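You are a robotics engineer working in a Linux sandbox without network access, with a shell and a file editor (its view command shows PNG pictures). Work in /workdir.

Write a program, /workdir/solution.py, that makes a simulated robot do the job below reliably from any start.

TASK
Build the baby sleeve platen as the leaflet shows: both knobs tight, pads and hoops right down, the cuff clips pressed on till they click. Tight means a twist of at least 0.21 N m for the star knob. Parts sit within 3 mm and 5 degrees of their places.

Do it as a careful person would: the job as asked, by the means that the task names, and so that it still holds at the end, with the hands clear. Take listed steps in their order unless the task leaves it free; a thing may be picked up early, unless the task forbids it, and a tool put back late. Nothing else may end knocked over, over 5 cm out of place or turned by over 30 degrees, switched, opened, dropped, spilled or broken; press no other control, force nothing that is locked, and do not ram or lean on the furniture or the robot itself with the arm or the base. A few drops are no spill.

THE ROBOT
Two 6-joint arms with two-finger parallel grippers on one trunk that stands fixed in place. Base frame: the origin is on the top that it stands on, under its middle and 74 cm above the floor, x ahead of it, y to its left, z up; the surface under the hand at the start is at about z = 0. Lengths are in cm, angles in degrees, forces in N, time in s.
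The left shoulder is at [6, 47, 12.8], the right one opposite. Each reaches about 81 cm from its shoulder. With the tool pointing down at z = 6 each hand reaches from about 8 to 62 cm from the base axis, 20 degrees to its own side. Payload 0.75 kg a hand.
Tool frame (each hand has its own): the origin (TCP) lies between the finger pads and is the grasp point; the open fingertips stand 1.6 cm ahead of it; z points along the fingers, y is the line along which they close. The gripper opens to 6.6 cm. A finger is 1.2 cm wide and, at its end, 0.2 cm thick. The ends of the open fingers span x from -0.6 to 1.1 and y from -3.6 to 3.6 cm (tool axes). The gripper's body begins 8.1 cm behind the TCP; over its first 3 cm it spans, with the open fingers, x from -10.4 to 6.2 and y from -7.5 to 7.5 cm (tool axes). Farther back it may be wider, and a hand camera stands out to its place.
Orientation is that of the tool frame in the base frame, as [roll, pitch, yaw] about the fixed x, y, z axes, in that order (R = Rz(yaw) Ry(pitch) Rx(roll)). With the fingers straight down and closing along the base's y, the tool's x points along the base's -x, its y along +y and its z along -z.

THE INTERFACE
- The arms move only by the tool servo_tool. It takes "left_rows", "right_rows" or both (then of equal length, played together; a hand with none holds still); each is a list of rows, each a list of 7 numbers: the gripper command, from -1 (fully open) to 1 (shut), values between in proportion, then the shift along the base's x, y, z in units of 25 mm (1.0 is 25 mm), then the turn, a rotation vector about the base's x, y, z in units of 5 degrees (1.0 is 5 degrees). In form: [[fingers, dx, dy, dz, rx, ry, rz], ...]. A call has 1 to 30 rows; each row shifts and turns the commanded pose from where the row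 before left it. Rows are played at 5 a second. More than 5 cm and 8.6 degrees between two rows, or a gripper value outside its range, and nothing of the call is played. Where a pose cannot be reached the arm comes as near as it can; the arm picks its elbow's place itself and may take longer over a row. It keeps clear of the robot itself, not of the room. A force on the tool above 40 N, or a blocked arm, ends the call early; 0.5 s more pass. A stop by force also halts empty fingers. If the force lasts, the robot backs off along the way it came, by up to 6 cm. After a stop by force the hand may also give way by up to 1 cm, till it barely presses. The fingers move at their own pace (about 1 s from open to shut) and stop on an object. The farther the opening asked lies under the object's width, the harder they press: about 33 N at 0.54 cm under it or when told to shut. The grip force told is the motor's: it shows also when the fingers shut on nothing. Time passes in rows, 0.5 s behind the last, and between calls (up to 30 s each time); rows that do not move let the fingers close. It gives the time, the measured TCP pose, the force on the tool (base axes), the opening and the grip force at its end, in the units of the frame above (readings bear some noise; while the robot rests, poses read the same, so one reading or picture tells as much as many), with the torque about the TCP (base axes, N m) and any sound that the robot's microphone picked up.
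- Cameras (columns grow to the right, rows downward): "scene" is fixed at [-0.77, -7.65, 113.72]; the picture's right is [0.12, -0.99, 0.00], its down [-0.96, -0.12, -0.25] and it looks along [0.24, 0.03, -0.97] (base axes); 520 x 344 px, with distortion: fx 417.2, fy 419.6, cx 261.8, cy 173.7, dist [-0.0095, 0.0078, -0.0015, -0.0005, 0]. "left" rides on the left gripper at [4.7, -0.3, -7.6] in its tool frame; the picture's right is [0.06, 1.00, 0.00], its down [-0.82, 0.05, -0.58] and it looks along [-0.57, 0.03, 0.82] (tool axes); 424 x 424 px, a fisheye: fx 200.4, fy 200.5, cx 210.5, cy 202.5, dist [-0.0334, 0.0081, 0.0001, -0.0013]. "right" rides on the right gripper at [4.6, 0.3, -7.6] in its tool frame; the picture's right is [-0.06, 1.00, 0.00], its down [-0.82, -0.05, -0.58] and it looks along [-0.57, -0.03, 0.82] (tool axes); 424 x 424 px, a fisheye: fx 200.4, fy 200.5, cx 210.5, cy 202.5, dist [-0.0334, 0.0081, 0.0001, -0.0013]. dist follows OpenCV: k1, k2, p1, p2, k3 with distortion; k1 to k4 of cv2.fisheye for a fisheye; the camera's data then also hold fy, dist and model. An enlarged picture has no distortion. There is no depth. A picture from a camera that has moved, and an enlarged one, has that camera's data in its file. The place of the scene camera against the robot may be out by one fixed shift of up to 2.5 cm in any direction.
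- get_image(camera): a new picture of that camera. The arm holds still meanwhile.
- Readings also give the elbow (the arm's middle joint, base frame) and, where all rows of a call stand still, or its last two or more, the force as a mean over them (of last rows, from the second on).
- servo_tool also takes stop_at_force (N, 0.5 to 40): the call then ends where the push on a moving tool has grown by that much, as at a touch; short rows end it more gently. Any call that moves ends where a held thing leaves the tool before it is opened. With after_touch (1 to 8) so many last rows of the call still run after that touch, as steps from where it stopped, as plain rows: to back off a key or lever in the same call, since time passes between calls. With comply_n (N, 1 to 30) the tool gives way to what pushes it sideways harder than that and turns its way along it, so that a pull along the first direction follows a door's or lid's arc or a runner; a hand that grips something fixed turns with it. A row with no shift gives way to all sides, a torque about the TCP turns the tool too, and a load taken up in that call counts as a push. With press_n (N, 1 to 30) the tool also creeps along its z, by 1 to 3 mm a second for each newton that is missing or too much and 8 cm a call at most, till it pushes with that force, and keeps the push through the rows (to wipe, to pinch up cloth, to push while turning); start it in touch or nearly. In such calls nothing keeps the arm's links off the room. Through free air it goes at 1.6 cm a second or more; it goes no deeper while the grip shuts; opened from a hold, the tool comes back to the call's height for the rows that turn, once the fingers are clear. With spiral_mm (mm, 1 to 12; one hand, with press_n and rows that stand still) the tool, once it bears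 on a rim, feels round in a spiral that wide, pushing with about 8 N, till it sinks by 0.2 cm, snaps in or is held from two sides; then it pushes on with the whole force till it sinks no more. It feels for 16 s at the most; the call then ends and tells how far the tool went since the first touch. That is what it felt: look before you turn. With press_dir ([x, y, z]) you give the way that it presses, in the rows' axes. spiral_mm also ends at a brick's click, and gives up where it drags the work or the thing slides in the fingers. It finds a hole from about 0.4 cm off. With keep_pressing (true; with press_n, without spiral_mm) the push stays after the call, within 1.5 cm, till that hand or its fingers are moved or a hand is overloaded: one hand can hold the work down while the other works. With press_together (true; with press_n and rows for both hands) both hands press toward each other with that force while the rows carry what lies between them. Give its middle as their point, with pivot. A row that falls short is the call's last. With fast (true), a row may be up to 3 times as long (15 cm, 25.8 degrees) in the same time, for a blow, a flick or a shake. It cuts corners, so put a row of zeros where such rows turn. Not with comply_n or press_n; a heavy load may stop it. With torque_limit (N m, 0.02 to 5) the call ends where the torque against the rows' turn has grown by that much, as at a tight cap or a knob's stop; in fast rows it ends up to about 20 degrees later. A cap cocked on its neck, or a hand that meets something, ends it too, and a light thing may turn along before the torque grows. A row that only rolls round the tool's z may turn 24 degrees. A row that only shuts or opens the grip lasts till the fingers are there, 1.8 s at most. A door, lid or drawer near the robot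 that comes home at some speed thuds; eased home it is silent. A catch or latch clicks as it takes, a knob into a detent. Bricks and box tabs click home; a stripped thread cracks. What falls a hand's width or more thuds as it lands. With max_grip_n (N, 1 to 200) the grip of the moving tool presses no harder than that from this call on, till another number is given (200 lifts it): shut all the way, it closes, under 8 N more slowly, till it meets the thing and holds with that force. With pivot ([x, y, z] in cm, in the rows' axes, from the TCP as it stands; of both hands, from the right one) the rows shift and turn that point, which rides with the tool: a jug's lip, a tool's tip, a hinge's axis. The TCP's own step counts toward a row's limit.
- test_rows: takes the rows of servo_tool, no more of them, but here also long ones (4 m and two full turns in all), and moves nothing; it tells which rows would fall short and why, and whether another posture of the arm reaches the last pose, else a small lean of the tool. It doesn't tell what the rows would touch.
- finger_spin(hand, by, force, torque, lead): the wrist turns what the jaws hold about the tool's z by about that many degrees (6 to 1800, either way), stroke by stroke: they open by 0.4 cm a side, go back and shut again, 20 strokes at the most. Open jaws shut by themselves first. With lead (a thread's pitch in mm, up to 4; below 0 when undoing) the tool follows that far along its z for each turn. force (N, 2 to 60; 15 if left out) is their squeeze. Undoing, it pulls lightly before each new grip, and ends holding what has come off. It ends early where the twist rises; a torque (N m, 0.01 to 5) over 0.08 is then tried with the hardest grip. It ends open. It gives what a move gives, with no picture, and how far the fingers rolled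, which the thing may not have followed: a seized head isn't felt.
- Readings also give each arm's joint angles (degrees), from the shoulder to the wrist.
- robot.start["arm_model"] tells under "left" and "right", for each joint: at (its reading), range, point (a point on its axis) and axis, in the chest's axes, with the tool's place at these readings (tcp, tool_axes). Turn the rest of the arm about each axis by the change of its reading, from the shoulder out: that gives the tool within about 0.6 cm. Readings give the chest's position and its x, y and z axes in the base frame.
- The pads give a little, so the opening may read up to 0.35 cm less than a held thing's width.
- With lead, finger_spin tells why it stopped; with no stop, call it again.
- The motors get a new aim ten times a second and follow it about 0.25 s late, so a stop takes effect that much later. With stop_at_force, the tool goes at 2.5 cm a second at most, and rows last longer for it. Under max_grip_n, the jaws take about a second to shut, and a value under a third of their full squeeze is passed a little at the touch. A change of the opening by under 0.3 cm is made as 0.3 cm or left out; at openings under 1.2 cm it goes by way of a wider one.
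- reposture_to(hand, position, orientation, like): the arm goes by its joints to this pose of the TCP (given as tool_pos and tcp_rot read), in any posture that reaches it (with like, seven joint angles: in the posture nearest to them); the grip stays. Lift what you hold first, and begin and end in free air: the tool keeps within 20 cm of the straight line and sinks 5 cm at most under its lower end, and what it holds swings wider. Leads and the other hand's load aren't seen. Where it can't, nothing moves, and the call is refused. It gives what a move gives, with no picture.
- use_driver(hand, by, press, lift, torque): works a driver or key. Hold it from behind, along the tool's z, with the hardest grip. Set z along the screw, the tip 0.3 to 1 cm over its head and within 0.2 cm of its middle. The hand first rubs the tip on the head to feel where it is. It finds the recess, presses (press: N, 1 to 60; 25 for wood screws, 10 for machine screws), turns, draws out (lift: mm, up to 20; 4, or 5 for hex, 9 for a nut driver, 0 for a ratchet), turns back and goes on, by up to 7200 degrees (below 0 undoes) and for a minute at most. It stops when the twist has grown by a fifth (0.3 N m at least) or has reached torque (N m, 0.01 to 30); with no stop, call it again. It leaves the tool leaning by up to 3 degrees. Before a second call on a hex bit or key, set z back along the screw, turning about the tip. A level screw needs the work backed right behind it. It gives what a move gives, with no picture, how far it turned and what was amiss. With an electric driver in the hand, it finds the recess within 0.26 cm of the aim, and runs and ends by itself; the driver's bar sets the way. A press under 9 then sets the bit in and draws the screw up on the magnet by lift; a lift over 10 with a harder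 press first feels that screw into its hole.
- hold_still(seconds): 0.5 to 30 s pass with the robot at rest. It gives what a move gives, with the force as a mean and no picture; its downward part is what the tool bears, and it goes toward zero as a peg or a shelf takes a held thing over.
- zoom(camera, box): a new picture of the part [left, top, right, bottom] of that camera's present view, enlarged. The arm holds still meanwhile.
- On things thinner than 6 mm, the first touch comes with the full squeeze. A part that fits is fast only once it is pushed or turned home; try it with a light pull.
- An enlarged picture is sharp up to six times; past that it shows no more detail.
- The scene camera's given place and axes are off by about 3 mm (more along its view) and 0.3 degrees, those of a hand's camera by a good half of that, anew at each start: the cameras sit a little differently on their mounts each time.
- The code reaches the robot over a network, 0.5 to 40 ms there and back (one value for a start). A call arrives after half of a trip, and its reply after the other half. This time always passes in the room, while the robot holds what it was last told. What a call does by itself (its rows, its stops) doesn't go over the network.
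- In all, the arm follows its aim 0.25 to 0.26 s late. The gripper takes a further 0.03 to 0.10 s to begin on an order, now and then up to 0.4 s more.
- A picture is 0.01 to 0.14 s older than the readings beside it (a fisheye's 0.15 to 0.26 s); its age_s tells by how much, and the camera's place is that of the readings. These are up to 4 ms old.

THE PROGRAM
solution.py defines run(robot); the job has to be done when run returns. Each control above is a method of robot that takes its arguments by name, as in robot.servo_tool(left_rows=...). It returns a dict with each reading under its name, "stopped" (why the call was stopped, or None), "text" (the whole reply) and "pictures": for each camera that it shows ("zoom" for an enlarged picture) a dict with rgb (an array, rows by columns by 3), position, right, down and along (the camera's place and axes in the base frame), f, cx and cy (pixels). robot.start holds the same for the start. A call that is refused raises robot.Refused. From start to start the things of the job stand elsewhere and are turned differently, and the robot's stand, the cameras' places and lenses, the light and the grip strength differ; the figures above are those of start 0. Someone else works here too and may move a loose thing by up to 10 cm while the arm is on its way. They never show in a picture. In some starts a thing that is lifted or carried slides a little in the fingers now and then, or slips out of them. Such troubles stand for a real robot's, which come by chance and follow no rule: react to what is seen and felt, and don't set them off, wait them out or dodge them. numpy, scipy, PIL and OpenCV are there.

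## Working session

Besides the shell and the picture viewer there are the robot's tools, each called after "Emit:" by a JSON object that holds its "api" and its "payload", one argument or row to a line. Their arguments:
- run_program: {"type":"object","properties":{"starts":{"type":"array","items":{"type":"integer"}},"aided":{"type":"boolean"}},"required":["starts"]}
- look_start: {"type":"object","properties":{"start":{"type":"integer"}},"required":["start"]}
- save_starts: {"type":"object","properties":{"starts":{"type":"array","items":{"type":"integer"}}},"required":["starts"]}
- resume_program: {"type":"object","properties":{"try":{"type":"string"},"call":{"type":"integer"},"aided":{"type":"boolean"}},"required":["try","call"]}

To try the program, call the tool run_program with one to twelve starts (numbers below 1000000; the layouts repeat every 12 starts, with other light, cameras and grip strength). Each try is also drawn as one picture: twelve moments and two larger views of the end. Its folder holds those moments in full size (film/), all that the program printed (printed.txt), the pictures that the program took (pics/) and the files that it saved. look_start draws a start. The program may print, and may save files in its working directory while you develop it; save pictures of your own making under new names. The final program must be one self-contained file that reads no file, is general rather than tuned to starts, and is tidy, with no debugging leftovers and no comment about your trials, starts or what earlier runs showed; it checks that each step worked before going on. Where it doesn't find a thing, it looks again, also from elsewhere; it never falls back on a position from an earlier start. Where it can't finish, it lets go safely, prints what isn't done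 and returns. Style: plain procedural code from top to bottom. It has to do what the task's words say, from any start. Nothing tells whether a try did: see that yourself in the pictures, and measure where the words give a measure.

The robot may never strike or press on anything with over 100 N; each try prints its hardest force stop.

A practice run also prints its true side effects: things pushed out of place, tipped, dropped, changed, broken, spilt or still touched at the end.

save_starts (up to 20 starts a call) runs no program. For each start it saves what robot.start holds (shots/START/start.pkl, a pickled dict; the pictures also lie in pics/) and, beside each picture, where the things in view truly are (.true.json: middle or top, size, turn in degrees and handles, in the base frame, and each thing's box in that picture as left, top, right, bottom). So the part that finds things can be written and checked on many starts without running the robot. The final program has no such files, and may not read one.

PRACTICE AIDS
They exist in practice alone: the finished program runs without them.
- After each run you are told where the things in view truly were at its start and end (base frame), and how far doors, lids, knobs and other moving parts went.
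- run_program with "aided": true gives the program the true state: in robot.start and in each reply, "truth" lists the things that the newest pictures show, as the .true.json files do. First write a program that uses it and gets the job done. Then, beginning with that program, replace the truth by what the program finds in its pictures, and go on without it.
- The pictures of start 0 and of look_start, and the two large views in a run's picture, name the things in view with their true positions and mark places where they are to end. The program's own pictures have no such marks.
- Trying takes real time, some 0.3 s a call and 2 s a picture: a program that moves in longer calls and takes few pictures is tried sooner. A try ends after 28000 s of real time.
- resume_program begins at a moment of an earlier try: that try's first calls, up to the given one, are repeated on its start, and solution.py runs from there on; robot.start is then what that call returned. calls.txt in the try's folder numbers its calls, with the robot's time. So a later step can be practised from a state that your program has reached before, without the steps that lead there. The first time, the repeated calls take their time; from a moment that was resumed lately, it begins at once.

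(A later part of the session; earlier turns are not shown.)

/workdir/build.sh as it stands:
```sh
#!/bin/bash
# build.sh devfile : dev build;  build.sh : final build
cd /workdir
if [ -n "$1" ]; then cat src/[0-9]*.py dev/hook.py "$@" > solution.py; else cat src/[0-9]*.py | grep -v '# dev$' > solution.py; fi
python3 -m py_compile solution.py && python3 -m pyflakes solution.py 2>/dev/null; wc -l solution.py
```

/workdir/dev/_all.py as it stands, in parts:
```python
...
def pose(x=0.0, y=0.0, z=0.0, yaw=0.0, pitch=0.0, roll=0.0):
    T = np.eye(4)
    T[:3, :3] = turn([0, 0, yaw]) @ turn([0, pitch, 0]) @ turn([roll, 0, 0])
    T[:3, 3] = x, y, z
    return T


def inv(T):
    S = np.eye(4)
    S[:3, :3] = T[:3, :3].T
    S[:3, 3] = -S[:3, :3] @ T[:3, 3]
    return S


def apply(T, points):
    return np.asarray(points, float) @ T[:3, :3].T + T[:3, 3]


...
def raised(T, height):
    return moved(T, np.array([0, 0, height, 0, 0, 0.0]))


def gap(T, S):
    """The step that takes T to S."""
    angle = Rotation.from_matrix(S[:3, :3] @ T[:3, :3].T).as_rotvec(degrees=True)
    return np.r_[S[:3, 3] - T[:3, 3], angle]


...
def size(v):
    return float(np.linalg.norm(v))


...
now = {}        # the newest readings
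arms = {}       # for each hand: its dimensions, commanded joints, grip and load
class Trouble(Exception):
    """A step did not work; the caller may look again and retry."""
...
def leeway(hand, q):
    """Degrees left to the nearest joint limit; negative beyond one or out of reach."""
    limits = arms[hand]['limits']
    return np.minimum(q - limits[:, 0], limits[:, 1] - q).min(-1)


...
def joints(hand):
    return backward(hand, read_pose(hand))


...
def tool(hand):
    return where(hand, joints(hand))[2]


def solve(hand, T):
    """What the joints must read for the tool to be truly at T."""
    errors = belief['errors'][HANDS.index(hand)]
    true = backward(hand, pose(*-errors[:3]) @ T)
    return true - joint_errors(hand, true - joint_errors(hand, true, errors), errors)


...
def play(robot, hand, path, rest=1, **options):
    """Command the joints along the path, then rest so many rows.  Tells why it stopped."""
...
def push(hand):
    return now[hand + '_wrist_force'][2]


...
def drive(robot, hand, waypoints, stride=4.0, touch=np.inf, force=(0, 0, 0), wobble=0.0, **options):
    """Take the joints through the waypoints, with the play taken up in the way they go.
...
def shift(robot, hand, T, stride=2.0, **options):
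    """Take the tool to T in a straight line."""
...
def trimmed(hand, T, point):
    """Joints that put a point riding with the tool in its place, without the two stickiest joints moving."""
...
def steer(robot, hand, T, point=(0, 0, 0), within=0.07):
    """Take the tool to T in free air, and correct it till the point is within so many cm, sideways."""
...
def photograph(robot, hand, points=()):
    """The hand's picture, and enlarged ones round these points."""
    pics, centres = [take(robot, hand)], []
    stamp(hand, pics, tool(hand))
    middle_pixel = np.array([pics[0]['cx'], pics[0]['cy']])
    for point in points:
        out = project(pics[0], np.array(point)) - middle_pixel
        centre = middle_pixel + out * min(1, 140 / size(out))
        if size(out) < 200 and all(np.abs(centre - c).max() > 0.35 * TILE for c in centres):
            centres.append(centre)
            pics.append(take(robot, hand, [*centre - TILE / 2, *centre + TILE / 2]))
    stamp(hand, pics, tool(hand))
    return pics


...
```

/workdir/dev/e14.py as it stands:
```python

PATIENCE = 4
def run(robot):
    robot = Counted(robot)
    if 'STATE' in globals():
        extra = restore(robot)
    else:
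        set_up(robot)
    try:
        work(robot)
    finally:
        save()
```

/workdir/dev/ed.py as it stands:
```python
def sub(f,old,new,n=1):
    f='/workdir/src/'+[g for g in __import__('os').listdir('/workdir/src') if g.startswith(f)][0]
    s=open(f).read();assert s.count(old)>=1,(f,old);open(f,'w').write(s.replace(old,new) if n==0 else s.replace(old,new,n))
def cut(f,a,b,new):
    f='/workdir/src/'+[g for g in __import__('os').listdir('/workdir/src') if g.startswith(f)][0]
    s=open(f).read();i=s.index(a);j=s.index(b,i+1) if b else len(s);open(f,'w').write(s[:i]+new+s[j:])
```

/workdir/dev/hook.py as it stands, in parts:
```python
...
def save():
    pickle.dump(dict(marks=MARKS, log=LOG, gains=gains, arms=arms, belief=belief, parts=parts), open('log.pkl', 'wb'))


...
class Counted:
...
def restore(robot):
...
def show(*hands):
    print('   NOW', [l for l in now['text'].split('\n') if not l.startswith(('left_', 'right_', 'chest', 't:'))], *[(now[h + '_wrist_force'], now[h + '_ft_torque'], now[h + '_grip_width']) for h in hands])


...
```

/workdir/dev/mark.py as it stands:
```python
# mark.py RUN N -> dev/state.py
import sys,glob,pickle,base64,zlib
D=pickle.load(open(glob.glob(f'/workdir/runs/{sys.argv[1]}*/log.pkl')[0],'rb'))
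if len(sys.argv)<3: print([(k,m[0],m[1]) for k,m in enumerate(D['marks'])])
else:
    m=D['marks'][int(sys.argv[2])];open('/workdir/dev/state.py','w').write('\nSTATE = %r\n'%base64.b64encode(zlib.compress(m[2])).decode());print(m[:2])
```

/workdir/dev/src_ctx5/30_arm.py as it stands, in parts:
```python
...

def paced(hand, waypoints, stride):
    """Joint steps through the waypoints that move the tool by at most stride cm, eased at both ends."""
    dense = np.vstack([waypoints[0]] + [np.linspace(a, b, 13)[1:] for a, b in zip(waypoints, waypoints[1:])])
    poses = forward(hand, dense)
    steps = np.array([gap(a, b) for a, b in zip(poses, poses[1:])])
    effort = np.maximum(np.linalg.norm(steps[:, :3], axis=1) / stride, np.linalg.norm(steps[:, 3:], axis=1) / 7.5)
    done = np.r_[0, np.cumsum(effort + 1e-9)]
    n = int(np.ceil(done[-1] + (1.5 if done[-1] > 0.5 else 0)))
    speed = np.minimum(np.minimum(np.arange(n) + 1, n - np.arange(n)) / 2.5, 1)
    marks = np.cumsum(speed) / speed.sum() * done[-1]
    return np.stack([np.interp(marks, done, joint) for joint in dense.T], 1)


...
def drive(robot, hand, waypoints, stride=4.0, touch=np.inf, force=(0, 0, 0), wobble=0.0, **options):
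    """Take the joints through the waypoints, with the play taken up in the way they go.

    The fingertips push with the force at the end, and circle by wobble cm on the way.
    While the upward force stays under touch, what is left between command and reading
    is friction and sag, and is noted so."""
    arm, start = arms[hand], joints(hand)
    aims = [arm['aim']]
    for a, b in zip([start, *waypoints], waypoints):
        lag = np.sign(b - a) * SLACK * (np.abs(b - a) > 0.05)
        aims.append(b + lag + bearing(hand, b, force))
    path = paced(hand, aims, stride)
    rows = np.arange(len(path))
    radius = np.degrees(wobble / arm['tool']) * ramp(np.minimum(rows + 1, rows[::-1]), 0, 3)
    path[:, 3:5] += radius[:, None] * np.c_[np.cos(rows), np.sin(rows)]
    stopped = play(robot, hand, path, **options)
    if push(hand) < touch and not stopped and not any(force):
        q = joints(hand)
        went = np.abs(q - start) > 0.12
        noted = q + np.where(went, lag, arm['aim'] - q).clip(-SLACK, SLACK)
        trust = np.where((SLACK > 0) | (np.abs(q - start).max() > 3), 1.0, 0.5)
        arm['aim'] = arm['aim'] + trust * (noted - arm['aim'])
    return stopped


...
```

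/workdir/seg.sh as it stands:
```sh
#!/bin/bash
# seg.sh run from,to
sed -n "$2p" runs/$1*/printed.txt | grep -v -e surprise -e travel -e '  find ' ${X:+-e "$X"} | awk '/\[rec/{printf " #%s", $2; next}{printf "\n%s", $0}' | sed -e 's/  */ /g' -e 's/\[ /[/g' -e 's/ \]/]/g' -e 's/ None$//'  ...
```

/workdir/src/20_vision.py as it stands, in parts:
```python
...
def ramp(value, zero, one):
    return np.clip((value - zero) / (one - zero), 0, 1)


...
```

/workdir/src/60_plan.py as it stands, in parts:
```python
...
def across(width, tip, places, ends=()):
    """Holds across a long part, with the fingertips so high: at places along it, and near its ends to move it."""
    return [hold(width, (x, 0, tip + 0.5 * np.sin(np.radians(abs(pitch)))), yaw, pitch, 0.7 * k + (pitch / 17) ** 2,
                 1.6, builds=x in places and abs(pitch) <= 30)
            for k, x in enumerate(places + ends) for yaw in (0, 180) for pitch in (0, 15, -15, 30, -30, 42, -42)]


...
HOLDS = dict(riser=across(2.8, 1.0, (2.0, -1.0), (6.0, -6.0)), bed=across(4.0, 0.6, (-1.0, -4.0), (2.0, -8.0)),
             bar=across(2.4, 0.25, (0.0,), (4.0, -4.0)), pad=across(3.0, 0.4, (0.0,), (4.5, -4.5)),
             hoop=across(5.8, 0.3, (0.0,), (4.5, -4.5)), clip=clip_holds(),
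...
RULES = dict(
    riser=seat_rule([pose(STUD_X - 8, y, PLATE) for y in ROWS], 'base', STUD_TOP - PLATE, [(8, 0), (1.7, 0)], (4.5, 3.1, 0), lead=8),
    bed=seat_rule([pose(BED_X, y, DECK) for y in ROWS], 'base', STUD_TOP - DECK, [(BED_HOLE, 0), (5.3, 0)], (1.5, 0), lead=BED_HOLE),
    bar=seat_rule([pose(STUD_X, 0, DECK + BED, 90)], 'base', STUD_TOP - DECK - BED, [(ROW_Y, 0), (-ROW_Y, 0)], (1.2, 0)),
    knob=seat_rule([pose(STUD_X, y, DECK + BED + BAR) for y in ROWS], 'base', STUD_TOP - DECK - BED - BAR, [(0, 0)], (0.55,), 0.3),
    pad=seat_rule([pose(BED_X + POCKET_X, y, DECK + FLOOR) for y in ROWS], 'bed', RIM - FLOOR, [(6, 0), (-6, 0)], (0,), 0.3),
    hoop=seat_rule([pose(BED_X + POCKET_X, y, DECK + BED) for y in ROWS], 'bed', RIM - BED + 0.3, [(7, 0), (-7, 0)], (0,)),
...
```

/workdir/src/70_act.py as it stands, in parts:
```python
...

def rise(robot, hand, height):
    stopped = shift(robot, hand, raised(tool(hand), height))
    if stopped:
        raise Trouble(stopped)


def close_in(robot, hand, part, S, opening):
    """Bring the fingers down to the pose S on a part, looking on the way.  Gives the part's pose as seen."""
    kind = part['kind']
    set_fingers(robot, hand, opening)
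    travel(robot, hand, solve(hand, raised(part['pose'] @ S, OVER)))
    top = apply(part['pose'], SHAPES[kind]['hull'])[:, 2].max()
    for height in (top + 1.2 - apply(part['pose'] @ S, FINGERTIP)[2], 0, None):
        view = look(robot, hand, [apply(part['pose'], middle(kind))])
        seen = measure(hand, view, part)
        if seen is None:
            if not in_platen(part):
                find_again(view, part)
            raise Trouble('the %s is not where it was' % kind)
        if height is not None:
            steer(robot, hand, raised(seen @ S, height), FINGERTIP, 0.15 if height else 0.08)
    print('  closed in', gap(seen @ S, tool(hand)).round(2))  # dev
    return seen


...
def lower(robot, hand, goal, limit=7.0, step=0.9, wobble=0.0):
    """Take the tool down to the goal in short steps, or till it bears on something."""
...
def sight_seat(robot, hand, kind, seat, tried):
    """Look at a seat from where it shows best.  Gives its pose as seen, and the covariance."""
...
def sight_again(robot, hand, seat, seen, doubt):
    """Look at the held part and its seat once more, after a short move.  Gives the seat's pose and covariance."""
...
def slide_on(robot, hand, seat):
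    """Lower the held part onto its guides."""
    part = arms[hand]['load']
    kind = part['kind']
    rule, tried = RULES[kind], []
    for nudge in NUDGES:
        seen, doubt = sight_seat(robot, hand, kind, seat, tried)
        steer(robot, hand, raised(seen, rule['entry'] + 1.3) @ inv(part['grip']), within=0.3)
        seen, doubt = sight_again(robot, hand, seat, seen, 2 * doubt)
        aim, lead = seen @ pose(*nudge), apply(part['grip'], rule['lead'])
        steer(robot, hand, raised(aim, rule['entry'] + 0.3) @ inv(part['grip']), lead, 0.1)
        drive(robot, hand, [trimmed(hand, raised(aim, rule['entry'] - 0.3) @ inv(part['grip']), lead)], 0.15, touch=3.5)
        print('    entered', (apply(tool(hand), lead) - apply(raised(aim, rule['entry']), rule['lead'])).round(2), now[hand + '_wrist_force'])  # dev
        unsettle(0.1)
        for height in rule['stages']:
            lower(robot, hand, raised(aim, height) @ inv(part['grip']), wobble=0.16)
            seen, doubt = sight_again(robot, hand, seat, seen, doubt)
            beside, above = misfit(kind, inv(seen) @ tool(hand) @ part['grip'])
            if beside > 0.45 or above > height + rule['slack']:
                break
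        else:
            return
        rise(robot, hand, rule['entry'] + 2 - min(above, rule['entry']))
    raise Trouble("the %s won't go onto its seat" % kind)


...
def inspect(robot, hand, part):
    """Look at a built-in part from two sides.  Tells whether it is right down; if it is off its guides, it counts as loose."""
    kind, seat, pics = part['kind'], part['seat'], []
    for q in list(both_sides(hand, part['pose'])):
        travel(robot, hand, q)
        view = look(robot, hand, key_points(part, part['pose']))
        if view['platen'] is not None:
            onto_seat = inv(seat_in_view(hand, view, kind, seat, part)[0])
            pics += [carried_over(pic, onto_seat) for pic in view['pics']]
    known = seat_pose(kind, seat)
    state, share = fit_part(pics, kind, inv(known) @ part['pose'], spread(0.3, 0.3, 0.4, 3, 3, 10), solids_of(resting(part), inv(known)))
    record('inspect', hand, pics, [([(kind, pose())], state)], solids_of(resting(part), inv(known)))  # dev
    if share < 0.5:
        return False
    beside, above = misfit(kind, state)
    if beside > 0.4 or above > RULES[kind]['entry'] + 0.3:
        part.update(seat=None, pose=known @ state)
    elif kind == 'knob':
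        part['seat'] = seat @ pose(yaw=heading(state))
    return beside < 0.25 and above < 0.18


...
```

```bash
cd /workdir; grep -v -e "rec " -e surprise -e "orient loose" -e travel runs/032*/printed.txt | sed -e 's/np.float64//g' -e 's/  */ /g' -e 's/NOW \[[^]]*\]"\]//' -e 's/ sd \[[^]]*\]//' | grep -e PLAN -e state -e TRUE -e entered -e lower -e "closed in" -e "orient platen" -e press -e SLIP -e view| cut -c1-110
```

```text
 orient platen [ 0.01 -0.16 -0.15 -0.11 -0.06 -0.43] 0.73 813 [(0.5), (-0.4)]
 orient platen [ 0.03 0.04 -0.12 -0.26 -0.26 -0.11] 0.65 572 [(0.4), (-0.5)]
 state [[-0.02, -0.02, -0.02], [-0.02, -0.05, -0.04]] [-1.1 -0.1 0.1]
PLAN pad left 9 True [-7.8 4.5 5.2] 6.9
 orient platen [ 0.09 0.01 -0.09 -0.52 -1.11 -0.14] 0.73 185 [(0.3), (-0.6)]
 orient platen [-0. 0.27 -0.36 -0.27 -0.48 0.02] 0.72 63 [(0.3), (-0.6)]
 orient platen [-0.01 0.28 -0.1 0.18 0.12 0.49] 0.69 46 [(0.3), (-0.6)]
 closed in [ 0.17 -0.18 0.33 -0.15 0.21 -0.05]
 load pad [ 0.3 0.02 -0.46 0.25 1.09 -0.12] 1.0 218 SLIPPED
 view (array([ 2. , -2.2]), (0.06))
 orient platen [-0.13 0.03 -0.27 0.26 -0.24 -0.28] 0.77 419 [(-0.0), (-0.5)]
 entered [ 0.03 -0.22 0.16] [-0.1, 2.7, 6.4]
 lower [ 0.03 -0.25 0.54 -0.85 0.23 -0.05] [-0.1, 2.8, 11.3] None
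 state [[-0.14, -0.17, 0.44], [-0.14, -0.15, 0.62]] [-0.4 0.9 -0.1]
 view (array([2.2, 2. ]), (0.07))
 orient platen [-0.06 0.05 -0.19 0.09 -2.12 -1.11] 0.78 422 [(-0.4), (-2.0)]
 entered [-0.07 -0.05 -0.07] [-0.2, 2.2, 3.2]
 lower [-0.07 -0.12 0.29 -0.27 0.34 0.27] [-2.0, 2.9, 12.5] None
 state [[-0.09, -0.08, 0.24], [-0.09, -0.14, 0.34]] [0.4 0.5 0.3]
 view (array([-0.2, -4.2]), (0.06))
 orient platen [-0.17 0. -0.25 -0.24 -0.3 -0.5 ] 0.75 442 [(-0.6), (-1.5)]
 entered [ 0.02 -0.07 0.05] [0.2, 1.8, 4.4]
 lower [ 0. -0.17 0.42 -0.45 0.14 0.15] [-0.9, 3.1, 9.1] None
 state [[0.09, -0.11, 0.34], [0.09, -0.09, 0.18]] [ 0.1 -0.8 -0.1]
 view (array([ 1.8, -6.5]), (0.07))
 orient platen [ 0.08 0.06 -0.16 -0.56 -1.17 -0.21] 0.74 415 [(-0.6), (-1.6)]
 entered [ 0.02 -0.03 -0.02] [-0.3, 1.9, 3.7]
 lower [-0.01 -0.13 0.36 -0.62 -0.06 0.15] [0.5, 1.5, 9.5] None
 state [[-0.37, -0.11, 0.17], [-0.37, -0.1, 0.32]] [-0.3 0.7 -0. ]
 view (array([ 4. , -4.5]), (0.07))
 orient platen [-0.05 0.05 -0.07 0.05 -1.05 -0.17] 0.73 441 [(-0.7), (-2.0)]
 entered [ 0.01 -0.16 -0.05] [0.2, 0.6, 1.8]
 lower [ 0.03 -0.2 0.27 -0.36 0.11 0.3 ] [-0.5, 2.5, 11.1] None
 state [[-0.02, 0.06, 0.19], [-0.02, -0.03, 0.23]] [0. 0.2 0.4]
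 press [10.5 6.59 7.51]  ([-0.5, 0.5, 4.1], [0.01, 0.02, -0.01], 2.76)
 press [10.5 6.6 7.5]  ([0.8, 0.4, 5.4], [0.01, 0.0, 0.03], 2.76)
 press [10.49 6.6 7.5 ]  ([0.0, 0.4, 8.1], [0.07, 0.05, -0.04], 2.76)
 press [10.5 6.6 7.49]  ([0.1, 1.1, 9.2], [0.07, -0.03, -0.05], 2.76)
 press [10.49 6.59 7.52]  ([-0.2, 1.4, 2.2], [-0.06, -0.05, -0.04], 2.76)
 orient platen [-0.1 -0.02 -0.13 0.65 -0.47 -0.25] 0.81 748 [(-0.7), (-2.8)]
 orient platen [-0.03 0.09 0.05 -0.31 0.07 0.12] 0.72 856 [(-1.0), (-1.7)]
 state [[0.07, 0.02, 0.06], [0.07, 0.0, 0.06]] [-2.1 -0. 0.1]
 TRUE bed pad [17.4, -1.1, 5.7] -139.0 0 [5.2, 6.1]
 TRUE bed pad [11.5, 5.4, 6.0] -137.0 1 [5.4, 6.6]
PLAN hoop left 2 True [-7.8 4.5 4.4] 5.7
 orient platen [-0.18 -0.46 -0.18 -0.96 -0.62 1.16] 0.2 270 [(-0.2), (-2.0)]
 orient platen [ 0.44 -0.41 0.33 0.1 0.34 1.92] 0.4 267 [(-1.1), (-1.3)]
 orient platen [ 0.5 -0.11 0.06 0.91 -0.19 1.75] 0.58 179 [(-1.0), (-1.3)]
 closed in [ 0.08 0. 0.02 0.03 -0.29 0.05]
 view (array([0., 0.]), (0.06))
 orient platen [-0.03 0.01 -0.18 0.09 -0.6 -0.62] 0.75 638 [(-1.0), (-2.1)]
 entered [-0.1 0.07 -0.45] [-0.8, -0.5, 0.1]
 lower [-0.13 -0.05 0.25 0. 0.14 0.13] [0.0, -1.3, 0.0] None
 lower [-0.1 -0.04 0.15 -0.27 0.3 0.11] [-0.8, -1.9, 6.5] None
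 lower [-0.1 -0.05 0.15 -0.33 0.24 0.04] [-1.2, 0.3, 7.0] None
 lower [-0.1 -0.05 0.15 -0.33 0.24 0.04] [-0.6, 0.0, 7.8] None
 state [[0.09, -0.03, 0.17], [0.09, -0.06, 0.1]] [ 0.1 -0.3 0.1]
 press [10.45 6.56 6.7 ]  ([0.2, -2.2, 6.7], [0.23, 0.1, -0.09], 5.76)
 press [10.46 6.58 6.69]  ([-0.3, -3.3, 5.6], [0.03, 0.29, -0.05], 5.76)
 press [10.45 6.59 6.69]  ([-0.6, -3.5, 10.3], [0.26, 0.09, 0.08], 5.76)
 press [10.45 6.6 6.69]  ([0.5, -3.6, 11.1], [0.27, 0.13, 0.08], 5.76)
 press [10.45 6.6 6.72]  ([-0.7, -0.7, 1.4], [-0.13, 0.14, 0.03], 5.76)
 orient platen [ 0.06 -0.01 -0.15 -0.42 -0.55 -0.37] 0.72 974 [(-1.0), (-2.0)]
 orient platen [-0.05 -0.07 -0.19 0.44 -0.71 -0.05] 0.71 776 [(-0.7), (-2.8)]
 state [[-0.01, -0.03, 0.06], [-0.01, -0.08, 0.07]] [-0.7 0. 0.2]
 TRUE small hoop [11.6, 5.5, 5.4] 43.0 1 [4.6, 6.2]
 TRUE small hoop [41.3, -23.0, 0.7] 93.0 0 [0.0, 1.3]
PLAN hoop right 2 True [-7.8 -4.5 4.4] 6.3
 orient platen [0. 0. 0. 0. 0. 0.] 0.0 0 [(-0.7), (-1.3)]
 orient platen [0. 0. 0. 0. 0. 0.] 0.0 0 [(-0.7), (-1.3)]
 orient platen [0. 0. 0. 0. 0. 0.] 0.0 0 [(-0.7), (-1.3)]
 closed in [ 0.09 -0.12 0.34 0.31 0.19 -0.15]
 view (array([-2.2, -2. ]), (0.05))
 orient platen [ 0.4 0.03 -0.05 -0.57 -0.61 0.26] 0.73 676 [(-1.2), (-1.7)]
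 entered [-0.07 -0.15 -0.37] [-1.9, -3.0, -0.6]
 lower [-0.01 -0.04 0.12 -0.22 -0.02 -0.12] [1.5, 3.1, -0.5] None
 lower [-0.03 -0.04 0.08 -0.09 -0.17 0.07] [-0.1, 1.5, 1.7] None
 state [[0.04, 0.01, 0.09], [0.04, -0.03, 0.02]] [ 0. -0.3 0.1]
 press [16.28 0.24 6.37]  ([1.2, 1.4, 6.0], [-0.31, -0.02, 0.09], 5.76)
 press [16.28 0.24 6.37]  ([-1.1, -0.7, 7.2], [-0.2, -0.09, 0.02], 5.76)
 press [16.28 0.24 6.37]  ([-1.5, -1.9, 8.7], [-0.1, -0.19, 0.0], 5.76)
 press [16.28 0.24 6.37]  ([-0.5, -0.9, 8.6], [-0.1, -0.21, 0.02], 5.76)
 press [16.28 0.23 6.38]  ([-0.8, -2.3, -0.9], [0.03, -0.01, -0.01], 5.76)
 orient platen [ 0.21 -0.01 -0.08 -1.04 -0.6 0.33] 0.75 893 [(-1.4), (-1.7)]
 orient platen [ 0.07 -0.06 -0.1 -0.61 -0.49 0.06] 0.72 967 [(-1.0), (-1.7)]
 state [[-0.01, -0.0, -0.01], [-0.01, -0.04, 0.08]] [0.6 0.4 0.2]
 TRUE small hoop [11.6, 5.5, 5.4] 43.0 1 [4.6, 6.2]
 TRUE small hoop [17.4, -1.0, 5.1] -138.0 0 [4.4, 5.7]
```

```bash
cd /workdir && grep -h "closed in" runs/02[4-8]*/printed.txt runs/032*/printed.txt | head -12 | cut -c1-70; n=$(grep -n "PLAN hoop right" runs/032*/printed.txt | cut -d: -f1); W=130 X="orient platen" ./seg.sh 032 $n,$((n+36)); n=$(grep -n "PLAN pad left" runs/032*/printed.txt | cut -d: -f1); W=130 X="orient platen" ./seg.sh 032 $n,$((n+38)); python3 dev/mark.py 032
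```

```text
  closed in [ 0.09  0.1   0.3  -0.2  -0.14  0.26]
  closed in [ 0.07 -0.21  0.2  -1.03 -1.32 -0.7 ]
  closed in [ 0.17 -0.08 -0.18 -1.31 -0.1   0.33]
  closed in [ 0.05  0.03  0.25  0.39 -0.13  0.27]
  closed in [-0.02  0.08  0.21  0.17 -0.28 -0.02]
  closed in [-0.06 -0.01 -0.07  0.13  0.77 -0.32]
  closed in [ 0.05 -0.08  0.01 -0.23 -0.58  0.25]
  closed in [ 0.28 -0.23  0.11  0.91  0.44  0.25]
  closed in [ 0.11 -0.05 -0.01 -0.09 -0.51 -0.13]
  closed in [ 0.    0.06 -0.2   0.32 -0.69 -0.14]
  closed in [ 0.04  0.18  0.38 -0.26 -0.24 -0.13]
  closed in [-0.02  0.15 -0.08  0.22 -0.21  0.03]

PLAN hoop right 2 True [-7.8 -4.5 4.4] 6.3 #101
 orient loose [0. 0.06 0.1 0.37 -1.27 -0.1] 0.85 224 sd [0.01 0.03 0.03 0.51 0.84 0.09] [] #102
 measure hoop [0. -0.01 0.05 0.29 -0.09 0.04] 0.92 365 #103
 steered [-0.01 0.01 -0.12] [0.2 0.3 0.1] #104
 orient loose [-0.09 0.18 -0.01 0.22 0.27 -0.17] 0.98 245 sd [0.01 0.02 0.01 0.28 0.7 0.07] [] #105
 measure hoop [0. 0. 0.01 -0.04 0.14 0.04] 0.98 344 #106
 steered [0.01 0.01 0.15] [0.2 -0.1 -0.] #107
 orient loose [0.02 -0.01 0.17 0.27 0.41 -0.25] 1.0 249 sd [0.01 0.02 0.01 0.22 0.58 0.06] [] #108
 measure hoop [0. -0. 0.01 0.01 0.05 0.01] 0.99 333 #109
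 closed in [0.09 -0.12 0.34 0.31 0.19 -0.15]
 width 5.76 32.4
 load hoop [0.07 -0.01 -0.29 0.09 0.04 0.03] 0.99 496 #110
 MARK 7 hoop held call 1225
 view (array([-2.2, -2.]), (0.05)) #111
 orient loose [0. 0. 0. 0. 0. 0.] 0.0 0 sd [0.7 0.7 0.7 2. 2. 2.] []

PLAN pad left 9 True [-7.8 4.5 5.2] 6.9 #9
 orient loose [-0.04 0.03 0.11 0.96 0.08 -0.02] 1.0 168 sd [0.01 0.02 0.03 0.46 0.96 0.09] [] #10
 measure pad [-0.02 -0. 0.02 0.15 0. -0.02] 1.0 186 #11
 steered [-0.02 -0.09 0.04] [-0.2 -0. -0.1] #12
 orient loose [-0.04 0.1 -0.02 -0.02 -0.16 0.08] 1.0 114 sd [0.02 0.04 0.02 0.54 1.27 0.08] [] #13
 measure pad [-0. 0.01 0.02 -0.16 0.06 0.01] 1.0 161 #14
 steered [-0. 0.03 -0.13] [0.4 0.3 -0.1] #15
 orient loose [0.13 -0.18 0.43 -0.47 -0.26 0.17] 1.0 114 sd [0.01 0.03 0.02 0.43 1.15 0.08] [] #16
 measure pad [0. -0. -0. 0.06 0.05 -0.01] 0.96 151 #17
 closed in [0.17 -0.18 0.33 -0.15 0.21 -0.05]
 width 2.76 33.6
 load pad [0.3 0.02 -0.46 0.25 1.09 -0.12] 1.0 218 SLIPPED #18
 MARK 1 pad held call 1014
 view (array([2. , -2.2]), (0.06)) #19
 orient loose [0. 0. 0. 0. 0. 0.] 0.0 0 sd [0.7 0.7 0.7 2. 2. 2.] []
[(0, 'pad', 990), (1, 'pad held', 1014), (2, 'pad on', 1121), (3, 'hoop', 1139), (4, 'hoop held', 1161), (5, 'hoop on', 1185), (6, 'hoop', 1203), (7, 'hoop held', 1225), (8, 'hoop on', 1246), (9, 'clip', 1263), (10, 'clip', 1264), (11, 'clip', 1265)]
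```

```bash
cd /workdir && python3 - <<'E'
exec(open('dev/ed.py').read())
sub('50','''    """The hand's picture, and enlarged ones round these points."""
''','''    """The hand's picture, and enlarged ones round these points, once the arm is at rest."""
    now.update(robot.hold_still(seconds=0.5))
''')
E
python3 dev/mark.py 032 1
cat > dev/e18.py <<'E'

def tilted(seen, x, y, z, pitch, roll):
    c = np.array([6.8, 1.5, 0])
    return seen @ pose(*(c + (x, y, z)), 0, pitch, -roll) @ pose(*-c)

def run(robot):
    robot = Counted(robot)
    extra = restore(robot)
    hand, seat = extra['hand'], extra['target']
    part = arms[hand]['load']; rule = RULES['pad']
    try:
      for nudge in ((0, 0), (.13, 0), (-.12, .1), (0, -.13), (.15, .15)):
        for how in 'ABCD':
            seen, doubt = sight_seat(robot, hand, 'pad', seat, [])
            steer(robot, hand, raised(seen, rule['entry'] + 1.3) @ inv(part['grip']), within=0.3)
            seen, doubt = sight_again(robot, hand, seat, seen, 2 * doubt)
            aim, lead, G = seen @ pose(*nudge), apply(part['grip'], rule['lead']), inv(part['grip'])
            forces = []
            if how != 'C':
                steer(robot, hand, raised(aim, rule['entry'] + 0.3) @ G, lead, 0.1)
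            if how == 'A':
                drive(robot, hand, [trimmed(hand, raised(aim, rule['entry'] - 0.3) @ G, lead)], 0.15, touch=3.5)
            elif how == 'B':
                drive(robot, hand, [trimmed(hand, raised(aim, rule['entry'] + 0.15) @ G, lead)], 0.15, touch=3.5)
                q0, q1 = joints(hand), trimmed(hand, raised(aim, rule['entry'] - 0.2) @ G, lead)
                a0 = arms[hand]['aim'].copy(); n = np.arange(90)
                path = a0 + np.outer((n + 1) / 90, q1 - q0)
                r = np.degrees(0.25 / arms[hand]['tool']) * np.sin(0.8 * n) * ramp(n[::-1], 0, 4)
                path[:, 3:5] += r[:, None] * np.c_[np.cos(0.21 * n), np.sin(0.21 * n)]
                for k in range(3):
                    play(robot, hand, path[30 * k:30 * k + 30], rest=0); forces.append(push(hand))
            elif how == 'C':
                steer(robot, hand, tilted(aim, -.35, -.3, .7, 2.5, 8) @ G, lead, 0.1)
                for w in ((-.35, -.3, .12, 2.5, 8), (.3, -.3, .12, 2.5, 8), (.3, -.3, .12, 0, 8), (.2, .3, .12, 0, 8), (.1, .3, .05, 0, 0), (0, 0, 0, 0, 0)):
                    shift(robot, hand, tilted(aim, *w) @ G, 0.15, touch=-99); forces.append(now[hand + '_wrist_force'])
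            elif how == 'D':
                now.update(robot.servo_tool(**{hand + '_rows': [[1] + [0] * 6] * 3}, press_n=4, spiral_mm=3, press_dir=[0, 0, -1]))
                arms[hand]['aim'] = joints(hand); show(hand)
            forces.append(push(hand))
            lower(robot, hand, aim @ G)
            seen, doubt = sight_again(robot, hand, seat, seen, doubt)
            state = inv(seen) @ tool(hand) @ part['grip']
            T = now['truth']; T = T['things'] if isinstance(T, dict) else T
            print('RESULT', how, nudge, (apply(state, rule['keys']) - rule['keys']).round(2).tolist(), gap(np.eye(4), state)[3:].round(1), [t['foot_top_z'] for t in T if t['name'] == 'bed pad' and t['centre'][0] < 14], [t['centre'][:2] for t in T if 'base' in t['name']], forces)
            rise(robot, hand, 3)
    finally:
        save()
E
./build.sh dev/state.py dev/e18.py
```

```text
('pad held', 1014)
2284 solution.py
```

Emit:
{"api": "resume_program", "payload": {
  "try": "032_start1",
  "call": 1014,
  "aided": true
}}

```text
start 1: the program ran to its end; ended at 1688 s after 514 calls; force stops 0; side effects: bp bed1 is still touched; bp pad1 is still touched; picture: runs/033_start1/film.png
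truly, at the start (base frame, cm): platen base middle [20.4, 7.0, 3.2], turned 40.0 degrees; bed riser middle [30.4, 33.6, 1.5], turned -103.0 degrees; sleeve bed middle [11.1, 29.4, 0.8], turned 175.0 degrees; bed pad middle [39.2, 15.0, 0.5], turned -90.0 degrees; small hoop middle [43.1, 33.4, 0.7], turned -129.0 degrees; bed riser middle [28.2, -17.7, 1.5], turned -66.0 degrees; sleeve bed middle [11.4, -26.4, 0.8], turned 122.0 degrees; bed pad middle [37.0, -3.4, 0.5], turned -91.0 degrees; small hoop middle [41.3, -23.0, 0.7], turned 93.0 degrees; bridge bar middle [45.5, 0.8, 0.5], turned 163.0 degrees; cuff clip middle [21.4, 50.2, 0.8], turned 50.0 degrees; star knob middle [42.4, 47.5, 1.2], turned -125.0 degrees; cuff clip middle [28.1, -34.9, 0.8], turned 79.0 degrees; leaflet middle [63.1, 10.3, 13.3], turned -90.0 degrees
truly, at the end (base frame, cm): platen base middle [20.2, 7.5, 3.2], turned 41.0 degrees; bed riser middle [17.5, 11.0, 2.5], turned 41.0 degrees; sleeve bed middle [20.7, 2.0, 4.8], turned 41.0 degrees; bed pad middle [17.3, -1.0, 5.7], turned -139.0 degrees; small hoop middle [43.1, 33.4, 0.7], turned -129.0 degrees; bed riser middle [23.3, 4.3, 2.5], turned 41.0 degrees; sleeve bed middle [14.8, 8.6, 5.1], turned 42.0 degrees; bed pad middle [11.5, 5.9, 8.7], turned -139.0 degrees; small hoop middle [41.3, -23.0, 0.7], turned 93.0 degrees; bridge bar middle [26.4, 13.1, 4.9], turned -139.0 degrees; cuff clip middle [21.4, 50.2, 0.8], turned 50.0 degrees; star knob middle [23.4, 16.3, 6.6], turned 56.0 degrees; cuff clip middle [28.1, -34.9, 0.8], turned 79.0 degrees; star knob middle [29.3, 9.6, 6.6], turned -119.0 degrees
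 167 t=1636 cpu=17]
    [rec 168 t=1636 cpu=17]
  support 1 [ 0.01 -0.01  0.16 -0.73  0.41  0.31] 0.92 308 [0.02 0.02 0.01 0.13 0.13 0.03]
    steered [-0.04  0.01 -0.02] [ 0.3 -0.   0.1]
    lower [ 0.   -0.14  0.34 -0.4  -0.03  0.36] [-0.6, 0.2, 4.0] None
    lower [-0.01 -0.15  0.34 -0.41 -0.03  0.36] [-0.9, 1.5, 5.2] None
    lower [-0.01 -0.15  0.33 -0.41 -0.03  0.36] [-1.4, 1.7, 4.3] None
    lower [-0.01 -0.15  0.33 -0.4  -0.03  0.26] [-2.3, 0.1, 6.7] None
  load pad [ 0.02  0.01 -0.04 -0.18 -1.76  0.3 ] 0.97 209 
    [rec 169 t=1658 cpu=17]
    [rec 170 t=1658 cpu=17]
  support 1 [-0.05  0.    0.07 -0.18  0.   -0.08] 0.93 370 [0.01 0.01 0.01 0.1  0.1  0.02]
RESULT C (0.15, 0.15) [[0.12, 0.05, 0.24], [0.12, -0.05, 0.29]] [-0.2  0.2  0.4] [[5.7, 6.8]] [[20.2, 7.5]] [[0.2, 0.1, -0.8], [-1.2, -4.8, -2.2], [-1.6, 2.2, 3.1], [0.4, -2.6, 0.0], [-1.7, 5.7, 5.5], [-1.9, 4.3, 4.5], 4.5]
  view (array([-0.3, -4.2]), np.float64(0.06))
  travel left [ -74.   16.   93.  -22.   65. -113.] ways 1 room 1.8 1.4
  orient platen [ 0.01  0.02 -0.    0.04 -0.18 -0.01] 0.77 444 sd [0.02 0.02 0.02 0.13 0.17 0.15] [np.float64(-0.6), np.float64(-1.6)]
    [rec 171 t=1662 cpu=18]
    surprise 0.2
  orient loose [0. 0. 0. 0. 0. 0.] 0.0 0 sd [0.7 0.7 0.7 2.  2.  2. ] []
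    [rec 172 t=1662 cpu=18]
  load pad [-0.01 -0.01 -0.06 -0.38 -1.45  0.33] 1.0 234 
    [rec 173 t=1662 cpu=18]
    [rec 174 t=1662 cpu=18]
  support 9 [-0.02  0.01 -0.07  0.17 -0.45 -0.19] 0.76 731 [0.01 0.02 0.02 0.09 0.1  0.06]
    [rec 175 t=1662 cpu=18]
  support 1 [ 0.    0.01  0.02  0.   -0.06 -0.07] 0.76 216 [0.01 0.01 0.03 0.16 0.16 0.06]
    steered [ 0.16  0.06 -0.02] [ 0.1 -0.2  0.3]
  load pad [ 0.03 -0.01 -0.04 -0.43 -1.83  0.26] 1.0 219 
    [rec 176 t=1666 cpu=18]
    [rec 177 t=1666 cpu=18]
  support 1 [ 0.01  0.03  0.05 -0.1  -0.03  0.02] 0.7 203 [0.02 0.02 0.02 0.19 0.18 0.04]
    steered [-0.03  0.02  0.03] [-0.1 -0.1 -0. ]
   NOW ["left joints allow a turn about the tool's z of: [280.0, -60.0]", 'the left tool went since the first touch: [0.09, -0.03, -0.06]'] ([0.3, 3.9, 7.3], [0.08, 0.11, -0.59], 2.76)
    lower [ 0.09 -0.12  0.42 -0.56  0.11  0.32] [0.8, 2.5, 12.8] None
  load pad [ 0.03 -0.01 -0.04 -0.48 -1.84  0.87] 0.88 190 
    [rec 178 t=1686 cpu=18]
    [rec 179 t=1686 cpu=18]
  support 1 [-0.01  0.03 -0.   -0.12  0.05 -0.03] 0.62 248 [0.02 0.02 0.02 0.16 0.14 0.04]
RESULT D (0.15, 0.15) [[0.09, -0.08, 0.39], [0.09, -0.01, 0.48]] [-0.4  0.4 -0.4] [[5.8, 6.7]] [[20.2, 7.5]] [7.3]
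```

```bash
cd /workdir; grep -e RESULT -e NOW runs/033*/printed.txt | sed -e 's/  */ /g' | cut -c1-260
```

```text
RESULT A (0, 0) [[-0.04, -0.04, 0.43], [-0.04, -0.08, 0.5]] [-0.3 0.3 0.2] [[5.7, 6.7]] [[20.2, 7.4]] [5.4]
RESULT B (0, 0) [[-0.09, -0.05, 0.46], [-0.09, -0.07, 0.49]] [0.2 0.2 0.1] [[5.7, 6.7]] [[20.2, 7.4]] [2.1, 4.8, 5.9, 5.9]
RESULT C (0, 0) [[-0.02, 0.01, 0.3], [-0.02, 0.02, 0.38]] [-0.5 0.4 -0. ] [[5.7, 6.8]] [[20.2, 7.4]] [[-0.3, 1.4, 2.8], [-0.7, -3.7, 0.3], [-2.5, 0.1, 1.7], [2.1, -10.0, -3.3], [-0.7, 2.7, 4.8], [-1.7, 4.5, 5.8], 5.8]
 NOW ["left joints allow a turn about the tool's z of: [280.0, -60.0]", 'the left tool went since the first touch: [-0.03, -0.1, -0.03]'] ([-1.0, -2.7, 5.0], [-0.02, 0.02, -0.04], 2.76)
RESULT D (0, 0) [[0.04, -0.07, 0.39], [0.04, 0.01, 0.49]] [-0.2 0.5 -0.4] [[5.7, 6.7]] [[20.2, 7.4]] [5.0]
RESULT A (0.13, 0) [[0.04, -0.04, 0.56], [0.04, -0.08, 0.55]] [-0.3 -0. 0.2] [[5.7, 6.7]] [[20.2, 7.4]] [7.4]
RESULT B (0.13, 0) [[-0.05, -0.06, 0.35], [-0.05, -0.05, 0.49]] [-0.4 0.7 -0.1] [[5.7, 6.7]] [[20.2, 7.4]] [3.0, 3.0, 5.3, 5.3]
RESULT C (0.13, 0) [[0.18, 0.04, 0.27], [0.18, -0.02, 0.22]] [ 0.1 -0.2 0.3] [[5.7, 6.7]] [[20.2, 7.5]] [[0.9, 0.1, 2.4], [-0.7, -3.7, -0.9], [-1.9, 0.6, 0.1], [2.2, -8.7, -2.3], [-0.4, 4.3, 5.2], [-1.8, 7.4, 7.6], 7.6]
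 NOW ["left joints allow a turn about the tool's z of: [280.0, -60.0]", 'the left tool went since the first touch: [-0.27, 0.82, 0.09]'] ([1.0, -4.3, 4.2], [-0.06, 0.02, 0.13], 2.76)
RESULT D (0.13, 0) [[0.26, 0.59, 0.49], [0.26, 0.55, 0.59]] [0.7 0.5 0.2] [[5.8, 7.0]] [[20.2, 7.5]] [4.2]
RESULT A (-0.12, 0.1) [[-0.16, 0.06, 0.09], [-0.15, 0.12, 0.46]] [ 0.5 1.8 -0.3] [[5.5, 7.0]] [[20.2, 7.5]] [7.3]
RESULT B (-0.12, 0.1) [[0.02, 0.03, 0.18], [0.02, 0.01, 0.24]] [0.1 0.3 0.1] [[5.6, 6.9]] [[20.2, 7.5]] [-0.6, -1.1, 3.5, 3.5]
RESULT C (-0.12, 0.1) [[0.0, 0.34, 0.38], [0.0, 0.34, 0.36]] [ 0.4 -0.1 -0. ] [[5.7, 7.0]] [[20.2, 7.5]] [[0.9, 0.1, 2.1], [-0.2, -2.4, -0.8], [-1.1, 1.1, 0.6], [3.1, -9.3, -3.7], [0.2, 4.1, 7.1], [-0.8, 10.7, 12.6], 12.6]
 NOW ["left joints allow a turn about the tool's z of: [280.0, -60.0]", 'the left tool went since the first touch: [-0.41, 0.79, 0.05]'] ([2.2, 2.4, 4.2], [-0.17, 0.26, -0.05], 2.76)
RESULT D (-0.12, 0.1) [[-0.11, 0.31, 0.37], [-0.11, 0.53, 0.33]] [ 0.5 -0.2 -1.1] [[5.7, 7.0]] [[20.2, 7.5]] [4.2]
RESULT A (0, -0.13) [[-0.02, -0.14, 0.34], [-0.02, -0.07, 0.22]] [ 0.2 -0.6 -0.4] [[5.7, 6.9]] [[20.2, 7.5]] [5.6]
RESULT B (0, -0.13) [[-0.05, 0.06, 0.19], [-0.05, 0.04, 0.25]] [0.7 0.3 0.1] [[5.6, 6.9]] [[20.2, 7.5]] [1.5, 4.8, 5.7, 5.7]
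RESULT C (0, -0.13) [[0.11, 0.03, 0.32], [0.11, -0.02, 0.12]] [ 0.1 -0.9 0.3] [[5.7, 6.7]] [[20.2, 7.5]] [[-1.3, 1.9, 3.8], [-1.2, -2.8, 0.4], [-2.1, 2.1, 1.6], [1.9, -7.5, -2.6], [-0.4, 3.3, 6.9], [-1.6, 7.6, 9.2], 9.2]
 NOW ["left joints allow a turn about the tool's z of: [280.0, -60.0]", 'the left tool went since the first touch: [0.51, 0.88, -0.06]'] ([0.6, -2.2, -0.4], [-0.08, -0.01, 0.29], 2.76)
RESULT D (0, -0.13) [[0.74, 0.03, 0.34], [0.74, 0.0, 0.12]] [ 0.5 -1.1 0.1] [[5.7, 6.7]] [[20.2, 7.5]] [-0.4]
RESULT A (0.15, 0.15) [[0.08, 0.03, 0.38], [0.09, 0.01, 0.57]] [-0.4 0.9 0.1] [[5.8, 6.8]] [[20.2, 7.5]] [5.4]
RESULT B (0.15, 0.15) [[0.11, 0.03, 0.24], [0.11, -0.01, 0.26]] [-0.2 0.1 0.2] [[5.7, 6.8]] [[20.2, 7.5]] [2.8, 7.2, 5.9, 5.9]
RESULT C (0.15, 0.15) [[0.12, 0.05, 0.24], [0.12, -0.05, 0.29]] [-0.2 0.2 0.4] [[5.7, 6.8]] [[20.2, 7.5]] [[0.2, 0.1, -0.8], [-1.2, -4.8, -2.2], [-1.6, 2.2, 3.1], [0.4, -2.6, 0.0], [-1.7, 5.7, 5.5], [-1.9, 4.3, 4.5], 4.5]
 NOW ["left joints allow a turn about the tool's z of: [280.0, -60.0]", 'the left tool went since the first touch: [0.09, -0.03, -0.06]'] ([0.3, 3.9, 7.3], [0.08, 0.11, -0.59], 2.76)
RESULT D (0.15, 0.15) [[0.09, -0.08, 0.39], [0.09, -0.01, 0.48]] [-0.4 0.4 -0.4] [[5.8, 6.7]] [[20.2, 7.5]] [7.3]
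```

```bash
cd /workdir && python3 - <<'E'
exec(open('dev/ed.py').read())
sub('60',"pad=across(3.0, 0.4,","pad=across(3.0, 0.48,")
sub('60',"[(6, 0), (-6, 0)], (0,), 0.3)","[(6, 0), (-6, 0)], (0.05,), 0.35)")
sub('30','''    rows = np.arange(len(path))
    radius = np.degrees(wobble / arm['tool']) * ramp(np.minimum(rows + 1, rows[::-1]), 0, 3)
    path[:, 3:5] += radius[:, None] * np.c_[np.cos(rows), np.sin(rows)]
''','''    rows = np.arange(len(path))
    swing = np.degrees(wobble / arm['tool']) * np.sin(0.8 * rows) * ramp(rows[::-1], 0, 3)
    path[:, 3:5] += swing[:, None] * np.c_[np.cos(0.21 * rows), np.sin(0.21 * rows)]
''')
sub('30',"and circle by wobble cm on the way.","and swing wobble cm to all sides on the way.")
sub('70','''        drive(robot, hand, [trimmed(hand, raised(aim, rule['entry'] - 0.3) @ inv(part['grip']), lead)], 0.15, touch=3.5)
''','''        for depth in (-0.15, -0.02, 0.12, 0.25):
            if push(hand) < 7:
                goal = trimmed(hand, raised(aim, rule['entry'] - depth) @ inv(part['grip']), lead)
                creep(robot, hand, goal, 24 if depth > -0.1 else 4)
''')
print(open('src/30_arm.py').read().split('def paced')[1][:900])
E
```

```text
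(hand, waypoints, stride):
    """Joint steps through the waypoints that move the tool by at most stride cm, eased at both ends."""
    dense = np.vstack([waypoints[0]] + [np.linspace(a, b, 13)[1:] for a, b in zip(waypoints, waypoints[1:])])
    poses = forward(hand, dense)
    steps = np.array([gap(a, b) for a, b in zip(poses, poses[1:])])
    effort = np.maximum(np.linalg.norm(steps[:, :3], axis=1) / stride, np.linalg.norm(steps[:, 3:], axis=1) / 7.5)
    done = np.r_[0, np.cumsum(effort + 1e-9)]
    n = int(np.ceil(done[-1] + (1.5 if done[-1] > 0.5 else 0)))
    speed = np.minimum(np.minimum(np.arange(n) + 1, n - np.arange(n)) / 2.5, 1)
    marks = np.cumsum(speed) / speed.sum() * done[-1]
    return np.stack([np.interp(marks, done, joint) for joint in dense.T], 1)


def push(hand):
    return now[hand + '_wrist_force'][2]


def bearing(hand, q, force):
    """How far beyond q the joi
```

```bash
cd /workdir && python3 - <<'E'
exec(open('dev/ed.py').read())
cut('70',"        for depth in (-0.15","        print('    entered'",'''        drive(robot, hand, [trimmed(hand, raised(aim, rule['entry'] - 0.22) @ inv(part['grip']), lead)], 0.005, touch=3.5, wobble=0.22)
''')
cut('70','def rise(','def close_in(','''def rise(robot, hand, height):
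    """Lift the tool straight up; where it can't go so, by the shoulder alone."""
    goal = raised(tool(hand), height)
    if leeway(hand, solve(hand, goal)) > -2:
        stopped = shift(robot, hand, goal)
    else:
        angle = np.degrees(height / size((goal[:3, 3] - arms[hand]['shoulder'])[:2]))
        stopped = drive(robot, hand, [joints(hand) - [0, angle, 0, 0, 0, 0]], 2.0)
    if stopped:
        raise Trouble(stopped)


''')
sub('70',"if beside > 0.4 or above > RULES[kind]['entry'] + 0.3:","if beside > 0.4 or above > 0.6 * RULES[kind]['entry'] + 0.6 * (kind in ('knob', 'clip')):")
E
python3 dev/mark.py 032 9; sed -i 's/^PATIENCE = 4/PATIENCE = 3/' dev/e14.py; ./build.sh dev/state.py dev/e14.py
```

```text
('clip', 1263)
2255 solution.py
```

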